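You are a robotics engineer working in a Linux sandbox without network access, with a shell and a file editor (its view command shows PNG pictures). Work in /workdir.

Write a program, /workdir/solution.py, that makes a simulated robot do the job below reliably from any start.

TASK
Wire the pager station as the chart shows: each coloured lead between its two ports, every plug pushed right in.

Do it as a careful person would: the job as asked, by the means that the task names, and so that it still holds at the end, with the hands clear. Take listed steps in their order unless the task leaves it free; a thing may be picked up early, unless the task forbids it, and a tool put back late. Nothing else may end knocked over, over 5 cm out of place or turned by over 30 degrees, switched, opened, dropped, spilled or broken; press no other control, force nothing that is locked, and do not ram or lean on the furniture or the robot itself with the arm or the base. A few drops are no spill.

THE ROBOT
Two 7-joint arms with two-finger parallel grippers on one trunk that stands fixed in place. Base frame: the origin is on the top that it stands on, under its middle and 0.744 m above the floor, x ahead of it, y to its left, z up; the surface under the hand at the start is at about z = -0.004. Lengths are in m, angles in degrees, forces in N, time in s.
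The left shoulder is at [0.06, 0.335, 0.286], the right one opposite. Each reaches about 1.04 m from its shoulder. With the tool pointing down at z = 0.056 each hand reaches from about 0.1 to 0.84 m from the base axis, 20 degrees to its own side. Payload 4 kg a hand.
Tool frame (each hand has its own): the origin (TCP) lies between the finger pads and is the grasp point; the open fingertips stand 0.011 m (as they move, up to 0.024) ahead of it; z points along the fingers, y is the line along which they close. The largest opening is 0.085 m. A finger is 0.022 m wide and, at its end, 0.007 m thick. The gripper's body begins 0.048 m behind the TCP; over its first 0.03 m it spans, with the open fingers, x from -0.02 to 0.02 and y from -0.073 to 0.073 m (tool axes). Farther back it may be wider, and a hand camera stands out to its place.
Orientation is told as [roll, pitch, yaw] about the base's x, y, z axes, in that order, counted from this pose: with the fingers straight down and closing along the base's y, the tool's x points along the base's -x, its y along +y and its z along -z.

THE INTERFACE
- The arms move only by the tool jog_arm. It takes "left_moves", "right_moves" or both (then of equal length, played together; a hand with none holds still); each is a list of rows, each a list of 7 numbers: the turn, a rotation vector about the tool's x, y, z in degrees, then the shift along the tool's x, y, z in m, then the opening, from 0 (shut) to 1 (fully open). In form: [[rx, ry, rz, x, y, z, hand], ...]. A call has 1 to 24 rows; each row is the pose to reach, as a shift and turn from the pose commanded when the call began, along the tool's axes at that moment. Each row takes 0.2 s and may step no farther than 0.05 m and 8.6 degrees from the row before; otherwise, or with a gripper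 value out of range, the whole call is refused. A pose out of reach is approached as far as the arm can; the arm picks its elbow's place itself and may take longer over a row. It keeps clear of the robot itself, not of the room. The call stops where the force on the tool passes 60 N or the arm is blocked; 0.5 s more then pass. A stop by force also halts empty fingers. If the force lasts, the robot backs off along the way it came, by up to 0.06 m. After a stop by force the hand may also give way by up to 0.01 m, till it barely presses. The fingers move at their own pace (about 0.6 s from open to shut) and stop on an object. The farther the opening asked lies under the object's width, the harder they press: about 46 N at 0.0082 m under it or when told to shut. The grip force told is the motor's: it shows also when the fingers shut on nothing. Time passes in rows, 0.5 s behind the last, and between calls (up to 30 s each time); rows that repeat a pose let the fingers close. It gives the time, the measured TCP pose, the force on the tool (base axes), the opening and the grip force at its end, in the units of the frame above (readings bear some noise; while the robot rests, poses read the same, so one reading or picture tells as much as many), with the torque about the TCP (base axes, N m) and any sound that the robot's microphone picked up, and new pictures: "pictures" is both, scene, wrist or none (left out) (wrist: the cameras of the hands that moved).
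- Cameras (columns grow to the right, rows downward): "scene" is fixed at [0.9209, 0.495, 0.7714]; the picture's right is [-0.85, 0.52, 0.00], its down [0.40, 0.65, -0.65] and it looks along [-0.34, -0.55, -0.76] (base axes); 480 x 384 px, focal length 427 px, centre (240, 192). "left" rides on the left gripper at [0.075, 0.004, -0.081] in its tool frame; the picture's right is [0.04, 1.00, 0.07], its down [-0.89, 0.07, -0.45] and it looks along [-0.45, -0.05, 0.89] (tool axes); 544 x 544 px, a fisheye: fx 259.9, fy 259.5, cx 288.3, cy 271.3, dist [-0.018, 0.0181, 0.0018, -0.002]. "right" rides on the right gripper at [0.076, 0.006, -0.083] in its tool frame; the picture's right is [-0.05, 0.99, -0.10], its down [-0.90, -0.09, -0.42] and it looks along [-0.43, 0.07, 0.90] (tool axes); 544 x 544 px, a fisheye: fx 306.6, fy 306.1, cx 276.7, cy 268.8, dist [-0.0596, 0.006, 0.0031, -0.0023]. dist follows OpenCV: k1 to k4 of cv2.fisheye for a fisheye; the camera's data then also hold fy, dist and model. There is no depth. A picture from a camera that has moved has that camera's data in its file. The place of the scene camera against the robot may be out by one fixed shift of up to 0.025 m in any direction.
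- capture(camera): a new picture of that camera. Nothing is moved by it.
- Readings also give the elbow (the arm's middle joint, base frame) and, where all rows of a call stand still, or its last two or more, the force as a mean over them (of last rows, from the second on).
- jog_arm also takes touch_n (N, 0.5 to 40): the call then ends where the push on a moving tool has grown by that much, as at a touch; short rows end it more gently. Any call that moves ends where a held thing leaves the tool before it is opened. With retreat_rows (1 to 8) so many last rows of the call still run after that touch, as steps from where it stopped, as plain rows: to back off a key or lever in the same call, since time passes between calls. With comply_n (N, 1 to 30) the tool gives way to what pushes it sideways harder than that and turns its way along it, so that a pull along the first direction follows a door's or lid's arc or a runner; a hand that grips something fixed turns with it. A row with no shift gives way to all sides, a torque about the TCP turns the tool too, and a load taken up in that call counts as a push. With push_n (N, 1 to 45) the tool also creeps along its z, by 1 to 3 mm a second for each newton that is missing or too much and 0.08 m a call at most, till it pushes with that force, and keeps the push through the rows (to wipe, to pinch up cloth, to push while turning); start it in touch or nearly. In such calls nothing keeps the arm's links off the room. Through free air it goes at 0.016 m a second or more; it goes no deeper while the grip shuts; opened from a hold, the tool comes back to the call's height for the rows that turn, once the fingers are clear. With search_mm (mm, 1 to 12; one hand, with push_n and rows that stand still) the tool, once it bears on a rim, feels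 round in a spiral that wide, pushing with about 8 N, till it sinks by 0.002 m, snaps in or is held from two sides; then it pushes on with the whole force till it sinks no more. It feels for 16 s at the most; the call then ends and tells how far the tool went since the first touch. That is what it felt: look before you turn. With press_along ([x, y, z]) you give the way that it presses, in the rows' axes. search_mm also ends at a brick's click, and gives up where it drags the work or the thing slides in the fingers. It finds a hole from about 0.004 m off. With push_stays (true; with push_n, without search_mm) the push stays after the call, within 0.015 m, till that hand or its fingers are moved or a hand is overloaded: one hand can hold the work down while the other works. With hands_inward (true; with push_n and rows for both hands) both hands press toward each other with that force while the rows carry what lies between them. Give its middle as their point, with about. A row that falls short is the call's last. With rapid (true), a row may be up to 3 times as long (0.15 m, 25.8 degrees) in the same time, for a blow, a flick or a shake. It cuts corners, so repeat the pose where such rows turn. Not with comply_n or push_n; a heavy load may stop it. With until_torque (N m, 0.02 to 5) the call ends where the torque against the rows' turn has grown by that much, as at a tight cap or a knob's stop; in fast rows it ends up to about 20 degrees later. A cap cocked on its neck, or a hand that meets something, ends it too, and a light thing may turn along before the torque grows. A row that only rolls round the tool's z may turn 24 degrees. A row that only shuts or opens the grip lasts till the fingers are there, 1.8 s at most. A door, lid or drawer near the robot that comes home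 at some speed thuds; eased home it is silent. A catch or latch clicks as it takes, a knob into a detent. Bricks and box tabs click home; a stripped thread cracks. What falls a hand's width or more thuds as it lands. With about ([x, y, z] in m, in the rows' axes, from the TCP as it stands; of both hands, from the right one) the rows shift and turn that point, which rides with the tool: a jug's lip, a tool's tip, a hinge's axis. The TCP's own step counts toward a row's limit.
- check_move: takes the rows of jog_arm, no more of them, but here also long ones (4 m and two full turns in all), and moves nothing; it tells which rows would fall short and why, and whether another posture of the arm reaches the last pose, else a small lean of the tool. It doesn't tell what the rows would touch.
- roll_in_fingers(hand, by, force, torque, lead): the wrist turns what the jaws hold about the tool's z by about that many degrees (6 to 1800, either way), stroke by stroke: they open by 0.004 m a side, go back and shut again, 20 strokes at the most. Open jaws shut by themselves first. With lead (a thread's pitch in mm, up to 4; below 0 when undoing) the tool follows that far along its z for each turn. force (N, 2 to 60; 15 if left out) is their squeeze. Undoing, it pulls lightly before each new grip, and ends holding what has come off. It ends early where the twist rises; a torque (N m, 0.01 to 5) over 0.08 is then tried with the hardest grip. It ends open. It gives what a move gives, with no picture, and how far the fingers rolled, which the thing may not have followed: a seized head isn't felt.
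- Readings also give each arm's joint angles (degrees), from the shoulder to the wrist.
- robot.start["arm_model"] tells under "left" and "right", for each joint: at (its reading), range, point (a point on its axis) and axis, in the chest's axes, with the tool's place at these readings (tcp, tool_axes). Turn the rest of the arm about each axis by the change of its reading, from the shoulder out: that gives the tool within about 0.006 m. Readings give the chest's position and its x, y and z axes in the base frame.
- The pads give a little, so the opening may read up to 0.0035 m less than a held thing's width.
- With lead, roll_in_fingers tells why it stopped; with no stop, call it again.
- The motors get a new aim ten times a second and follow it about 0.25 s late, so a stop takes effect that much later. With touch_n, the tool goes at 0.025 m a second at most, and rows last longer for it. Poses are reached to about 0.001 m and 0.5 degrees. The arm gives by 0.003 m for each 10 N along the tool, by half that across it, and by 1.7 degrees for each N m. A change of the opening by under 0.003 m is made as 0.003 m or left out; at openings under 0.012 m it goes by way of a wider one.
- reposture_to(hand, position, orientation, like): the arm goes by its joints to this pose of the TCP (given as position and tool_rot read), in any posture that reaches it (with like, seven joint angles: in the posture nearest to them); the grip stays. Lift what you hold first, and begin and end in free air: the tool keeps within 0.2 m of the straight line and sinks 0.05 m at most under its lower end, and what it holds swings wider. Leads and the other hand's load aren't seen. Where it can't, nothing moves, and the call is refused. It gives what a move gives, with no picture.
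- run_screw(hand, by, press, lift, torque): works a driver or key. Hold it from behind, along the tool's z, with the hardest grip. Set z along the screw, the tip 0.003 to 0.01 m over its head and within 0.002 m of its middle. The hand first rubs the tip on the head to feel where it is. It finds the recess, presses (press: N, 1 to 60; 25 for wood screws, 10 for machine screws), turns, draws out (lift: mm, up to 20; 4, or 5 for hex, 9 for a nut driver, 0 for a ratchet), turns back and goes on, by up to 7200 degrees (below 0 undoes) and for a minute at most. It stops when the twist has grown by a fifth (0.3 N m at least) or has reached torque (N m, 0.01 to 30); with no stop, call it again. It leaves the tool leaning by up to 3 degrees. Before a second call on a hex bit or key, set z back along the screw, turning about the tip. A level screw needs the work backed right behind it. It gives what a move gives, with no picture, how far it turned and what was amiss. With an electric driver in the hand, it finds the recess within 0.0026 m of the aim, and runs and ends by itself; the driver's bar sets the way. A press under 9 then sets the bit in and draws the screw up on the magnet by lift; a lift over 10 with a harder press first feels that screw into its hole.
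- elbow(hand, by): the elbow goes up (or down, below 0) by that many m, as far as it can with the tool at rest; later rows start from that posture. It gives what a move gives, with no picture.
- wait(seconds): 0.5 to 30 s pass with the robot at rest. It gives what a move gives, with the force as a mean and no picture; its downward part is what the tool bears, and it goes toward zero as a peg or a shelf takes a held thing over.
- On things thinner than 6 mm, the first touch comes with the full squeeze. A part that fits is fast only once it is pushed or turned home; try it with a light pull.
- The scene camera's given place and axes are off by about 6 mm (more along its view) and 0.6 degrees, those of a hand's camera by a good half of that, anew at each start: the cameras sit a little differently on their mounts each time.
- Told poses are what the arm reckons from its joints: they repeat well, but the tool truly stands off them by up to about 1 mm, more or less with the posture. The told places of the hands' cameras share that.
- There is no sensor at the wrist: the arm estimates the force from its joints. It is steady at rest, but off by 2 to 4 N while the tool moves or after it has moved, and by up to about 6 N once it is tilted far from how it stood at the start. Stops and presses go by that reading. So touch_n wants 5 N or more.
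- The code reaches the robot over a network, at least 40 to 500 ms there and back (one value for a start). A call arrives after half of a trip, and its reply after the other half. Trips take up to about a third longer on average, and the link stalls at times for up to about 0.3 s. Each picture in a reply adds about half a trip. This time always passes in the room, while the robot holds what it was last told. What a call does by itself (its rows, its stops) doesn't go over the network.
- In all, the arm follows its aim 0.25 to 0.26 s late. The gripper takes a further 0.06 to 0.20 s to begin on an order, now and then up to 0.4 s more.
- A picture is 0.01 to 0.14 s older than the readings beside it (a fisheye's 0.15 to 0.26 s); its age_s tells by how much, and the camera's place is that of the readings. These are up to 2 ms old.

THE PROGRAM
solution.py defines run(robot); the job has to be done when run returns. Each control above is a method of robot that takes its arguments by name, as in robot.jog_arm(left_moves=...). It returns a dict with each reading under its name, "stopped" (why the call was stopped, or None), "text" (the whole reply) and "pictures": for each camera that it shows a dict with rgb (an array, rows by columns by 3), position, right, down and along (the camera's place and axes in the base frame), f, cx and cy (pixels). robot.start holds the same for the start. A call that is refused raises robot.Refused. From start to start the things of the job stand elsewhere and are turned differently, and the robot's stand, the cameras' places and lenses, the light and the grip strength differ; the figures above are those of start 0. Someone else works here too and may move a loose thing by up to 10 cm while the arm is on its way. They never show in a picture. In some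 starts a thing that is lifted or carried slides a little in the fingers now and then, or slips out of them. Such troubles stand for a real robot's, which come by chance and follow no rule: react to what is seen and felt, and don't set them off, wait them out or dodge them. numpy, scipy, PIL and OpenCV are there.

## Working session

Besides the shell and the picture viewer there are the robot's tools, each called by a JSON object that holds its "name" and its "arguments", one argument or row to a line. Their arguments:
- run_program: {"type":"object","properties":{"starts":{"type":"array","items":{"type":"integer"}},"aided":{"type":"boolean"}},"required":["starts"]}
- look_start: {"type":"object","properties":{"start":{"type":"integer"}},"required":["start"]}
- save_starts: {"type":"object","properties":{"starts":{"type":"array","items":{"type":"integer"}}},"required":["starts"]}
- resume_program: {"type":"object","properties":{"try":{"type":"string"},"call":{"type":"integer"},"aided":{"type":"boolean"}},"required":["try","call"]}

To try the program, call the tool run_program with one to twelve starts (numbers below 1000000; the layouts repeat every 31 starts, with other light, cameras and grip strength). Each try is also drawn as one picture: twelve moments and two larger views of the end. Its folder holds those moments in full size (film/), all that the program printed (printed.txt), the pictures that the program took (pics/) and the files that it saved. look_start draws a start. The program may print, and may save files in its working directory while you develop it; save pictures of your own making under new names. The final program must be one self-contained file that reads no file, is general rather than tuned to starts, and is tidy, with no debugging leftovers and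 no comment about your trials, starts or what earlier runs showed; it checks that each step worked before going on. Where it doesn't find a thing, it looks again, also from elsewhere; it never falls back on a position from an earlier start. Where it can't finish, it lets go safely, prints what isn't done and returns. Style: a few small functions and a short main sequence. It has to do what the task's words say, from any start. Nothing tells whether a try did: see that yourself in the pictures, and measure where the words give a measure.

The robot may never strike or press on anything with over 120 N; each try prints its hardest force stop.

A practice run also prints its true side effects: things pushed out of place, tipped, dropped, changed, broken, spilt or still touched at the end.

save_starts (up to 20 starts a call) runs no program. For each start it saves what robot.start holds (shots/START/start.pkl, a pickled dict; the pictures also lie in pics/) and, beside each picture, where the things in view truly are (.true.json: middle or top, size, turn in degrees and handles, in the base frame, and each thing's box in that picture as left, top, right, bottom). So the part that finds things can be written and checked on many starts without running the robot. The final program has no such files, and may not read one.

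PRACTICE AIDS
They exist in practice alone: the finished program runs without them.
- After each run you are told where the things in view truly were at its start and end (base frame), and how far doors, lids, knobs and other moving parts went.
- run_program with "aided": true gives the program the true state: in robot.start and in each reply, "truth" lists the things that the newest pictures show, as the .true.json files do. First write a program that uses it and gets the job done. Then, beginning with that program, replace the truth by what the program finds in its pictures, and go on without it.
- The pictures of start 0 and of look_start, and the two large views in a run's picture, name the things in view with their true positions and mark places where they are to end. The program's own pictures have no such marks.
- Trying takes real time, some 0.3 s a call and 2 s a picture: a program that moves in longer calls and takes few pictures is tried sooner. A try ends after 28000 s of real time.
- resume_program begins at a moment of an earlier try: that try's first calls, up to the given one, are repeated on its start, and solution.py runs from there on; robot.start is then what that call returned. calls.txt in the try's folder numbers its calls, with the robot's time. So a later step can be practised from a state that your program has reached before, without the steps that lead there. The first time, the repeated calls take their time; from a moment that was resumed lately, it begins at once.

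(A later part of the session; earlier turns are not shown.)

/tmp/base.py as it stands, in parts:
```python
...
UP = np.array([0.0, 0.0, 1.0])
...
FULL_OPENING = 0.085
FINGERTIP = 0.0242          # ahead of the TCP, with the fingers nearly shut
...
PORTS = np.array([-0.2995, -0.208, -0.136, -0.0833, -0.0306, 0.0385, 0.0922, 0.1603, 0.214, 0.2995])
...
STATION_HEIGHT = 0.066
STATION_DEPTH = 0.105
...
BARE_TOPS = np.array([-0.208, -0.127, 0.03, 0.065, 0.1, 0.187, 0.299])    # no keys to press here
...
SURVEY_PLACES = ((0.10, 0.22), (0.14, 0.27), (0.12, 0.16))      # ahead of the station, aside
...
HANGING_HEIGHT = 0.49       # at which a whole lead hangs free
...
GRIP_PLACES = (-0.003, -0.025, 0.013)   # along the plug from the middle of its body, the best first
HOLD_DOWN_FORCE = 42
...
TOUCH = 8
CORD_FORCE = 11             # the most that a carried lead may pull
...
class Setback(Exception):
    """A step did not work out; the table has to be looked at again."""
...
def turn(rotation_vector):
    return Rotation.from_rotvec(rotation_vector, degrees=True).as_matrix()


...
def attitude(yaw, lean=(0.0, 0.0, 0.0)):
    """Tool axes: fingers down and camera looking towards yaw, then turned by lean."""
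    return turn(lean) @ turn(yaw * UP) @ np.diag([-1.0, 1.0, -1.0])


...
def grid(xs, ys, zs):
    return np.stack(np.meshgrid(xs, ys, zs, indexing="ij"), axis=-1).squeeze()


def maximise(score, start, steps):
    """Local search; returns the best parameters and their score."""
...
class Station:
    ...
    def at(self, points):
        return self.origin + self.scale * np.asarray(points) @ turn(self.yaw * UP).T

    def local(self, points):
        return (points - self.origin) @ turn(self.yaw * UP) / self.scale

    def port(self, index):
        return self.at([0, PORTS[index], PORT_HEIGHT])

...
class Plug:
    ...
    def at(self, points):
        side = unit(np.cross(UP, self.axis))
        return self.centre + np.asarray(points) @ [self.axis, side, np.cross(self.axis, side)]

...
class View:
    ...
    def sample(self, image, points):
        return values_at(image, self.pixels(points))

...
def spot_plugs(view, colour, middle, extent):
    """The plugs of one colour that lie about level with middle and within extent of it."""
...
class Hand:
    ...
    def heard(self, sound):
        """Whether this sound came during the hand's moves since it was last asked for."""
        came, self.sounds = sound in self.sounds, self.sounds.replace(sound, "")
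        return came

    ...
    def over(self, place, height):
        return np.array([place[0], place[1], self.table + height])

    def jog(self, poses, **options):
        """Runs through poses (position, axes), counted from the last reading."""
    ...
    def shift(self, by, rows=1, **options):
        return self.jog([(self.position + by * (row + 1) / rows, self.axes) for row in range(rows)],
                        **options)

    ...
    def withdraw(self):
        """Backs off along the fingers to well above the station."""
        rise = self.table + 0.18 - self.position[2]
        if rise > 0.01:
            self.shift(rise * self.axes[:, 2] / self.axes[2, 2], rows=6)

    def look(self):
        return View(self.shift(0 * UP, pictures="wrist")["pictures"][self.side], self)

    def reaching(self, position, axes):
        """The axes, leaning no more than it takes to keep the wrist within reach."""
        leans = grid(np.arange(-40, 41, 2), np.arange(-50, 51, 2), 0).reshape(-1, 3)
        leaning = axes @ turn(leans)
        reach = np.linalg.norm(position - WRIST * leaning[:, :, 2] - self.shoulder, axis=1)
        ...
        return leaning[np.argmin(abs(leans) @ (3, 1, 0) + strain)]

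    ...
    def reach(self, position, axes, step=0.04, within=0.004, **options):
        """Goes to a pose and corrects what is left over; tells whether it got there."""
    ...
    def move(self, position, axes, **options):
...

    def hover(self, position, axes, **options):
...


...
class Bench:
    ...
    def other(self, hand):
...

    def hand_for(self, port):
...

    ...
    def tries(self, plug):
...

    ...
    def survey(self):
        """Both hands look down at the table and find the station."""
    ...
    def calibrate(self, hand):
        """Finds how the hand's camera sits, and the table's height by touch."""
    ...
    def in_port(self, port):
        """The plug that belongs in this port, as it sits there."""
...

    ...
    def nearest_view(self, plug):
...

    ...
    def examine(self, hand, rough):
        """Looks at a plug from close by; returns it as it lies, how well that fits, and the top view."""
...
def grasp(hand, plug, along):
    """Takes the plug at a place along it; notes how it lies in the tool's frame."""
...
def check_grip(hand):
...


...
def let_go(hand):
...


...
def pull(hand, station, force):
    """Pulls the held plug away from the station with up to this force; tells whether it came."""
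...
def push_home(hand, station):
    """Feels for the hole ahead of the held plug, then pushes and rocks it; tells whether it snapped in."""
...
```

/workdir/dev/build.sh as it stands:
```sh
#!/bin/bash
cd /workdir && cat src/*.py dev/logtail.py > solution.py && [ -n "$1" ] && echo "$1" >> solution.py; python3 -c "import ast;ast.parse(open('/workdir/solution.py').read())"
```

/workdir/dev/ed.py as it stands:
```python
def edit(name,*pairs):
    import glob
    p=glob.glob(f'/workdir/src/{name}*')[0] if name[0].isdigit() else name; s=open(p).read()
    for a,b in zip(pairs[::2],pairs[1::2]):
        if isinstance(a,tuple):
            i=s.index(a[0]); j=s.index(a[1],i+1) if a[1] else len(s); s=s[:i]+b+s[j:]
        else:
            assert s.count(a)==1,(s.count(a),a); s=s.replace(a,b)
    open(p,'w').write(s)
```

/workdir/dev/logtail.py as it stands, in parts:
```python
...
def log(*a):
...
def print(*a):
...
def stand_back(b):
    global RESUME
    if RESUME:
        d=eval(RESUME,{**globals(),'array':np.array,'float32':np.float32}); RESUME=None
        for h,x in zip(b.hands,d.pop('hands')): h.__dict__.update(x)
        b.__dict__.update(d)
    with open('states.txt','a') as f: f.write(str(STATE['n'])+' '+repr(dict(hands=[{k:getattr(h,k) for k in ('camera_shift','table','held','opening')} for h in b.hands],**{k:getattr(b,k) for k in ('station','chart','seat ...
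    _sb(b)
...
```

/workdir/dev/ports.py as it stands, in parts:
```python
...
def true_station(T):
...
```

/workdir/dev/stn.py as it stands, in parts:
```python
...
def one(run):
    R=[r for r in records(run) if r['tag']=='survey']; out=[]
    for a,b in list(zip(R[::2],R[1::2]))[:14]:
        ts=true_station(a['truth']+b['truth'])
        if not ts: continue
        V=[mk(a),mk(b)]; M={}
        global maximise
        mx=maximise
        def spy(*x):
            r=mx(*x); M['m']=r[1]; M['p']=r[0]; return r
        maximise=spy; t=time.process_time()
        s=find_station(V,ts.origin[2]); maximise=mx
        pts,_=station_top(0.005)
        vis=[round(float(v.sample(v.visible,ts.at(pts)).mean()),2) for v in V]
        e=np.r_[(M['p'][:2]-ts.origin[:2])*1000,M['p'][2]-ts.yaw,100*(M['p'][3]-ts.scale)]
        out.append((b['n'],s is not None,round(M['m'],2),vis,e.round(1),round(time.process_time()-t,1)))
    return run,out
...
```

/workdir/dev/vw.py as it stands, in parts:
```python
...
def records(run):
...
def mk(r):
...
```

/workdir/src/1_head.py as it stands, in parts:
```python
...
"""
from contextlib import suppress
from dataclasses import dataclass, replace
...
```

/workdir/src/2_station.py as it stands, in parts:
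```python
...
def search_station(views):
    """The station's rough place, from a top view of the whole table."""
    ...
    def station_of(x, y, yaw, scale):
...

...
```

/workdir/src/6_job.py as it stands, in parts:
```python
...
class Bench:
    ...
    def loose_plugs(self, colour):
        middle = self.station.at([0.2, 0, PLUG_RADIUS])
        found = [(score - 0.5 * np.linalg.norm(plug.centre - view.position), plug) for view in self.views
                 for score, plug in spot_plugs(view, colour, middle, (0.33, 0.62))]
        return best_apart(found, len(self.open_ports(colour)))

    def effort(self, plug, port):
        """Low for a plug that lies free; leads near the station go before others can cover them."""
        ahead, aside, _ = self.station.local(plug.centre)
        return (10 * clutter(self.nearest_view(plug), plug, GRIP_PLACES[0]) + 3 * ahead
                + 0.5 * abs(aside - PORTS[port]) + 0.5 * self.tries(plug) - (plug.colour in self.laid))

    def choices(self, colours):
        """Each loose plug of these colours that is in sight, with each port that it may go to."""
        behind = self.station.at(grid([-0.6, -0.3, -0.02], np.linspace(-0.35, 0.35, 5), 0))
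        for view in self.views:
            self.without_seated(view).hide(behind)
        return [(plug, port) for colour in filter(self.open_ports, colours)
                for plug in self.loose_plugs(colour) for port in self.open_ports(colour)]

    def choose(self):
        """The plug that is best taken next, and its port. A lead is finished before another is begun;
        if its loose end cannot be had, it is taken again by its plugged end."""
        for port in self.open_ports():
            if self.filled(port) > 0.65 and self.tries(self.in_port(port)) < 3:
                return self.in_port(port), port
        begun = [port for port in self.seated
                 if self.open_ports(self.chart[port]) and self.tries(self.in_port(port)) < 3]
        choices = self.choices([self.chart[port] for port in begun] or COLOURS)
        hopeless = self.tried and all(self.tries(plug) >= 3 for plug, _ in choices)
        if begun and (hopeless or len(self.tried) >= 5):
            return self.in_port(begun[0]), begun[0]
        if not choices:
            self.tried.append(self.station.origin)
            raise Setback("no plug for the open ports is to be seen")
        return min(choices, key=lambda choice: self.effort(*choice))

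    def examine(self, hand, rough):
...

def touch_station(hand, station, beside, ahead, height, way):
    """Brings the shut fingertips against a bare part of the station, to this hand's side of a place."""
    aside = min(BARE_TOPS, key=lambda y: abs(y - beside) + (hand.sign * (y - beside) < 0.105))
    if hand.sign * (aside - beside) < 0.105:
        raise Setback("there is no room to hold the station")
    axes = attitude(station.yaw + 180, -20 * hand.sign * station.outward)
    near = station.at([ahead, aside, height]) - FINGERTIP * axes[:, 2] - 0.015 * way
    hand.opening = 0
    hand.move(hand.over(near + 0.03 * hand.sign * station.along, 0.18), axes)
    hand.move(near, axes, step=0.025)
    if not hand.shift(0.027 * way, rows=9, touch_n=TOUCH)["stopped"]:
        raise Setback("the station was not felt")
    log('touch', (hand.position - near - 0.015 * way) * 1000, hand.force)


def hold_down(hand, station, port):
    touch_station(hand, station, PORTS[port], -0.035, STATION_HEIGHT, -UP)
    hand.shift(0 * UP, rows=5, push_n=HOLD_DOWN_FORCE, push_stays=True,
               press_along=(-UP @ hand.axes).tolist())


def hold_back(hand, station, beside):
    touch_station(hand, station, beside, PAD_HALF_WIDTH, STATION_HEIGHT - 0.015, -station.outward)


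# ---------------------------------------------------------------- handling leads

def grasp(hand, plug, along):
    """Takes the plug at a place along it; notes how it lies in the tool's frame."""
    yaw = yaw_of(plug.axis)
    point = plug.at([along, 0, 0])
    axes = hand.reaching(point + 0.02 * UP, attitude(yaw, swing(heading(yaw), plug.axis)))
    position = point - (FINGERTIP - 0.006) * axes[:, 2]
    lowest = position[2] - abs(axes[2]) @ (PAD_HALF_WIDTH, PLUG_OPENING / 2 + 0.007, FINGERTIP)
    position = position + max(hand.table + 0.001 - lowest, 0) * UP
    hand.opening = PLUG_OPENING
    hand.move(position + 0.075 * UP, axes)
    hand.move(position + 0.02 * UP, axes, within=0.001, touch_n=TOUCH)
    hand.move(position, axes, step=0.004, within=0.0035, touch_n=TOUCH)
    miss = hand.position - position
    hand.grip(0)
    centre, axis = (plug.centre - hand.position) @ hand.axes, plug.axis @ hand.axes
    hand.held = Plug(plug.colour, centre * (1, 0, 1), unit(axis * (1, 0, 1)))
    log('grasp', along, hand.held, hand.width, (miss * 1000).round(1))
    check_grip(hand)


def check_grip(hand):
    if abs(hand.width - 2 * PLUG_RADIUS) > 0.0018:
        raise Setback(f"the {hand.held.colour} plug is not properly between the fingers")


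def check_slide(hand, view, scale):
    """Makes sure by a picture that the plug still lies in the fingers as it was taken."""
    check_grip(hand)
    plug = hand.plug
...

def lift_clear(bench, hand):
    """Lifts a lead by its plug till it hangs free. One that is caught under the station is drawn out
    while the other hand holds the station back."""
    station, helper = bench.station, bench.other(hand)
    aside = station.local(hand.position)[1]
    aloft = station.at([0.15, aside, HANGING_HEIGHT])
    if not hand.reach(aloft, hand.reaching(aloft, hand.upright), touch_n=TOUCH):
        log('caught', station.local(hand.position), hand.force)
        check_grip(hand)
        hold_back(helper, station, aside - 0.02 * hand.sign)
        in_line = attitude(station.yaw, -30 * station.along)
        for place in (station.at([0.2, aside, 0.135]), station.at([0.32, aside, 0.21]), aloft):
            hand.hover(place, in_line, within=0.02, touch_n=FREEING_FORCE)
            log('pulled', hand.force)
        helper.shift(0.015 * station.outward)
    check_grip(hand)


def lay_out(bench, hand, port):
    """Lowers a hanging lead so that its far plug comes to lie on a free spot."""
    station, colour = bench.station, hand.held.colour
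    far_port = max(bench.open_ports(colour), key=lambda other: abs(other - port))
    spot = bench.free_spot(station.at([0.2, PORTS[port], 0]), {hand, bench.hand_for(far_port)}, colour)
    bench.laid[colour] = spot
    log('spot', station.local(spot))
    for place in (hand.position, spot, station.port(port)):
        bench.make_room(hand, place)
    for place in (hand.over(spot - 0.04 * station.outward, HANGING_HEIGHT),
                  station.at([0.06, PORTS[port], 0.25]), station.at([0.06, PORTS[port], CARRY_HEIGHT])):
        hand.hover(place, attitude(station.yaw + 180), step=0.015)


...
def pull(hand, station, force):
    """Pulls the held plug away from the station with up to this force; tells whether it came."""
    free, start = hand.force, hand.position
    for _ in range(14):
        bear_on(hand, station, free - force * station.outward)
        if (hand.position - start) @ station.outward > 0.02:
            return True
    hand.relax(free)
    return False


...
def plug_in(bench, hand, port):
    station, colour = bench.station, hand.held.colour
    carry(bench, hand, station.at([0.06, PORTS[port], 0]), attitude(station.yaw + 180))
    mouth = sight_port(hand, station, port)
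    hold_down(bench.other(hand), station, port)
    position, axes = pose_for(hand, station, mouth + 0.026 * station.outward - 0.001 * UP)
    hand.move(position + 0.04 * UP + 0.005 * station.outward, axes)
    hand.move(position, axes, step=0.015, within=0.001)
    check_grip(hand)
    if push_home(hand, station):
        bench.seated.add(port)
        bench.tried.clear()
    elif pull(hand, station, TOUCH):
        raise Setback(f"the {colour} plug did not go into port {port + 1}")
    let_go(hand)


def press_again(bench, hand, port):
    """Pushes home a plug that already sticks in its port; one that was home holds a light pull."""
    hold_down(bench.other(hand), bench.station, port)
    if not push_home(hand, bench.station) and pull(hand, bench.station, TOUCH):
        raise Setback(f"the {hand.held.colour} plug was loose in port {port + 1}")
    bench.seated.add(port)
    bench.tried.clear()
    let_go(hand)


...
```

```bash
cd /workdir/dev && python3 - <<'E'
from ed import edit
edit('2',
'''    with_front = np.pad(lightness, ((0, 6), (0, 0)), "edge")
    pattern = np.pad(with_front, ((0, 7), (0, 0)), constant_values=0.85)
''','',
'(top, pattern, cv2.TM_CCOEFF_NORMED))\n        found','(top, lightness, cv2.TM_CCOEFF_NORMED))\n        found',
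'np.arange(-0.28, 0.25, 0.005)','np.arange(-0.28, 0.2, 0.005)',
'def find_station(views, table):\n    """The station as the views show it, or None."""',
'def find_station(views, table, expected):\n    """The station as the views show it, where it is expected or anywhere else, or None."""',
('    rough = search_station(views)','    return station_of(*best)'),
'''    fits = [maximise(likeness, [*rough.origin[:2], rough.yaw, rough.scale], [0.005, 0.005, 1.5, 0.02])
            for rough in (expected, search_station(views))]
    best, match = max(fits, key=lambda fit: fit[1])
''')
edit('1',
'SURVEY_PLACES = ((0.10, 0.22), (0.14, 0.27), (0.12, 0.16)) ','SURVEY_PLACES = ((0.08, 0.22), (0.11, 0.27), (0.03, 0.17)) ',
'FREEING_FORCE = 25          # the same for one that is caught under the station\n','TILT = 5                    # of the station, to free a lead that lies under it\n',
'STATION_DEPTH = 0.105\n','STATION_DEPTH = 0.105\nBASE_RIM = 0.0045           # by which the base plate stands out\n')
edit('6',
('    def survey(self):','    def free_spot'),
'''    def survey(self):
        """Both hands look down at the table and find the station."""
        places = np.roll(SURVEY_PLACES, -len(self.tried), axis=0)
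        for ahead, aside in (places[0], *places):
            frame = self.station or Station(np.array([0.46, 0.0, 0.0]), 0.0)
            for hand in sorted(self.hands, key=lambda hand: hand.sign * frame.local(hand.position)[1]):
                hand.hover(frame.at([ahead, aside * hand.sign, 0.3]),
                           attitude(frame.yaw + 180, -4 * frame.along))
                hand.opening = FULL_OPENING
            self.views = [hand.look() for hand in self.hands]
            station = find_station(self.views, (self.left.table + self.right.table) / 2, frame)
            self.station = station or self.station
            if station and np.linalg.norm(station.origin - frame.origin) < 0.03:
                return
        raise Setback("the station is not to be seen")

''',
'''        for ahead, aside, lean in ((-0.07, 0, 15), (-0.03, 0.04, 15), (-0.08, 0.02, 8)):
            hand.move(station.at([ahead, aside * hand.sign, 0.28]),
                      attitude(station.yaw, lean * station.along))
''','''        for ahead, aside in ((-0.09, 0), (-0.08, 0.07), (-0.1, -0.06)):
            hand.reach(station.at([ahead, aside * hand.sign, 0.32]), attitude(station.yaw, 25 * station.along))
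''',
'''    def calibrate(self, hand):
        """Finds how the hand's camera sits, and the table's height by touch."""
''','''    def calibrate(self, hand):
        """Finds how the hand's camera sits, and the table's height by touch."""
        hand.opening = FULL_OPENING
''',
'''        hand.table = hand.position[2] - FINGERTIP
''','''        hand.table, hand.calibrated = hand.position[2] - FINGERTIP, True
''',
'''    def read_chart(self):
''','''    def prepare(self):
        for hand in self.hands:
            if not hand.calibrated:
                self.calibrate(hand)
        self.read_chart()
        self.survey()

    def read_chart(self):
''',
'''                for hand in bench.hands:
                    bench.calibrate(hand)
                bench.read_chart()
                continue
''','''                bench.prepare()
''')
edit('5','''        self.table = 0.0
''','''        self.table = 0.0
        self.calibrated = False
''')
E
sed -i 's/find_station(V,ts.origin\[2\])/find_station(V,ts.origin[2],Station(np.array([.46,0,0]),0.))/' stn.py
```

```text
(no output)
```

```bash
cd /workdir/dev && python3 - <<'E'
from ed import edit
edit('1','TILT = 5                    # of','TILT = 10                   # of')
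edit('6',
'''        found = [(score - 0.5 * np.linalg.norm(plug.centre - view.position), plug) for view in self.views
                 for score, plug in spot_plugs(view, colour, middle, (0.33, 0.62))]
''','''        found = [(score - 0.5 * np.linalg.norm(plug.centre - view.position) - 0.1 * self.tries(plug), plug)
                 for view in self.views for score, plug in spot_plugs(view, colour, middle, (0.33, 0.62))]
''',
('    def effort(self','    def choices'),
'''    def handholds(self, hand, place):
        """The seated plugs that the other hand can take while this one works at a place."""
        aside = self.station.local(place)[1]
        return [self.in_port(port) for port in self.seated
                if self.hand_for(port) is not hand and hand.sign * (aside - PORTS[port]) > 0.16]

    def must_wait(self, plug, port):
        """Whether the plug's lead runs under the station while there is nothing to tip that by."""
        foot = self.station.at(grid(BASE_RIM + 0.004, np.arange(-0.36, 0.36, 0.001), 0.002))
        under = max(view.sample(view.colours[plug.colour] * view.visible, foot).max() for view in self.views)
        return under > 0.4 and not self.handholds(self.hand_for(port), plug.centre)

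    def clutter(self, plug):
        return clutter(self.nearest_view(plug), plug, GRIP_PLACES[0])

    def effort(self, plug, port, waiting):
        """Low for a plug that lies free. Leads near the station go before others can cover them, and
        while a hand has a lead that must wait, the other hand goes first."""
        ahead, aside, _ = self.station.local(plug.centre)
        return (10 * self.clutter(plug) + 3 * ahead + 2 * (ahead < 0.035) + 0.5 * abs(aside - PORTS[port])
                + 0.5 * self.tries(plug) - (plug.colour in self.laid)
                + 3 * (port in waiting) + 1.5 * (self.hand_for(port) in map(self.hand_for, waiting)))

''',
'''        return min(choices, key=lambda choice: self.effort(*choice))
''','''        waiting = [port for plug, port in choices if self.must_wait(plug, port)]
        log('waiting', sorted(set(waiting)))
        return min(choices, key=lambda choice: self.effort(*choice, waiting))
''',
('def touch_station','# ---------------------------------------------------------------- handling leads'),
'''def hold_down(hand, station, port):
    """Presses the shut fingertips on a bare part of the station's top, to this hand's side of a port."""
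    aside = min((y for y in BARE_TOPS if hand.sign * (y - PORTS[port]) > 0.105), key=lambda y: hand.sign * y)
    axes = attitude(station.yaw + 180, -20 * hand.sign * station.outward)
    above = station.at([-0.035, aside, STATION_HEIGHT]) - FINGERTIP * axes[:, 2] + 0.015 * UP
    hand.opening = 0
    hand.move(hand.over(above + 0.03 * hand.sign * station.along, 0.18), axes)
    hand.move(above, axes, step=0.025)
    if not hand.shift(-0.027 * UP, rows=9, touch_n=TOUCH)["stopped"]:
        raise Setback("the station was not felt")
    hand.shift(0 * UP, rows=5, push_n=HOLD_DOWN_FORCE, push_stays=True,
               press_along=(-UP @ hand.axes).tolist())


def tip(hand, station, angle):
    """Turns the hand, and the station with it, about the station's rear edge."""
    edge = station.at([-STATION_DEPTH - BASE_RIM, 0, 0])
    turns = turn(-np.linspace(0, angle, 9)[1:, None] * station.along)
    hand.jog([(edge + part @ (hand.position - edge), part @ hand.axes) for part in turns])


@contextmanager
def front_raised(bench, hand, handholds):
    """Keeps the station's front a little off the table, by one of its seated plugs."""
    if not handholds:
        raise Setback("a lead is caught, and the station cannot be tipped yet")
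    rough = min(handholds, key=lambda plug: 10 * bench.clutter(plug) + abs(plug.centre[1] - 0.2 * hand.sign))
    hand.withdraw()
    hand.hover(hand.over(rough.centre, 0.2), attitude(bench.station.yaw + 180))
    grasp(hand, bench.examine(hand, rough)[0], GRIP_PLACES[0])
    free = hand.force
    tip(hand, bench.station, TILT)
    log('tipped', bench.station.local(hand.position), hand.force)
    try:
        yield
    finally:
        tip(hand, bench.station, -TILT)
        log('lowered', bench.station.local(hand.position), hand.force - free)
        let_go(hand)
        hand.withdraw()


''',
('def lift_clear','def lay_out'),
'''def lift_clear(bench, hand):
    """Lifts a lead by its plug till it hangs free; the other hand helps if it lies under the station."""
    aloft = bench.station.at([0.15, bench.station.local(hand.position)[1], HANGING_HEIGHT])
    axes = hand.reaching(aloft, hand.upright)
    if not hand.reach(aloft, axes, touch_n=TOUCH):
        log('caught', bench.station.local(hand.position), hand.force)
        check_grip(hand)
        with front_raised(bench, bench.other(hand), bench.handholds(hand, hand.position)):
            hand.move(aloft, axes, touch_n=CORD_FORCE)
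    check_grip(hand)


''',
'''        if (hand.position - start) @ station.outward > 0.02:
            return True
''','''        if (hand.position - start) @ station.outward > 0.02:
            hand.heard("pop")
            return True
''',
('def press_again','    bench.seated.add(port)\n    bench.tried.clear()\n    let_go'),
'''def press_again(bench, hand, port):
    """Pushes home a plug that already sticks in its port: it has to click or to hold a light pull."""
    station = bench.station
    hold_down(bench.other(hand), station, port)
    if not any(push_home(hand, station) or not pull(hand, station, TOUCH) for _ in range(2)):
        raise Setback(f"the {hand.held.colour} plug was loose in port {port + 1}")
''')
edit('1','from contextlib import suppress','from contextlib import contextmanager, suppress')
edit('logtail.py',"('camera_shift','table','held','opening')","('camera_shift','table','held','opening','calibrated')")
E
cd ..; cat > /tmp/a.py <<'E'
import sys; sys.path.insert(0,'/workdir/dev')
exec(open('/workdir/dev/ports.py').read().split("if __name__")[0])
for run in sorted(glob.glob('/workdir/runs/017*')):
    R=[r for r in records(run) if r['tag']=='survey'][2:4]
    T=R[0]['truth']+R[1]['truth']; ts=true_station(T); V=[mk(r) for r in R]; st=find_station(V,ts.origin[2],ts); out={}
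    for t in T:
        if 'lead' in t['name']:
            c=ts.local(np.array(t['corners'])); i=c[:,0].argsort()[:2]; col=t['name'].split()[0]
            foot = st.at(grid(BASE_RIM + 0.004, np.arange(-0.36, 0.36, 0.001), 0.002))
            out[col]=(c[i,0].mean().round(3).item(),round(float(max(v.sample(v.colours[col]*v.visible,foot).max() for v in V)),2))
    print(run[-7:],out)
E
python3 /tmp/a.py
```

```text
start36 {'blue': (0.05, 0.0), 'green': (0.039, 0.0), 'red': (0.04, 0.0), 'yellow': (0.015, 1.0), 'purple': (0.055, 0.0)}
start43 {'blue': (-0.042, 1.0), 'green': (0.038, 0.0), 'red': (0.13, 0.0), 'yellow': (-0.039, 1.0), 'purple': (-0.031, 1.0)}
start48 {'blue': (0.059, 0.0), 'green': (-0.038, 0.91), 'red': (0.001, 0.63), 'yellow': (-0.023, 1.0), 'purple': (0.088, 0.0)}
start51 {'blue': (0.066, 0.0), 'green': (0.1, 0.0), 'red': (0.07, 0.0), 'yellow': (0.041, 0.0), 'purple': (0.029, 0.0)}
start53 {'blue': (-0.062, 0.81), 'green': (0.025, 0.0), 'red': (0.072, 0.0), 'yellow': (0.105, 0.0), 'purple': (0.031, 0.0)}
start56 {'blue': (-0.026, 0.98), 'green': (0.005, 0.9), 'red': (0.055, 0.0), 'yellow': (0.095, 0.0), 'purple': (0.016, 0.55)}
start57 {'blue': (-0.084, 0.83), 'green': (0.041, 0.0), 'red': (0.042, 0.0), 'yellow': (0.066, 0.0), 'purple': (0.071, 0.0)}
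start61 {'blue': (0.087, 0.0), 'green': (0.103, 0.0), 'red': (0.074, 0.0), 'yellow': (0.039, 0.0), 'purple': (0.003, 0.0)}
```

```bash
cd /workdir && dev/build.sh "ROUNDS=22" && python3 -m pyflakes solution.py 2>&1 | head
```

```text
python3.13: No module named pyflakes
```

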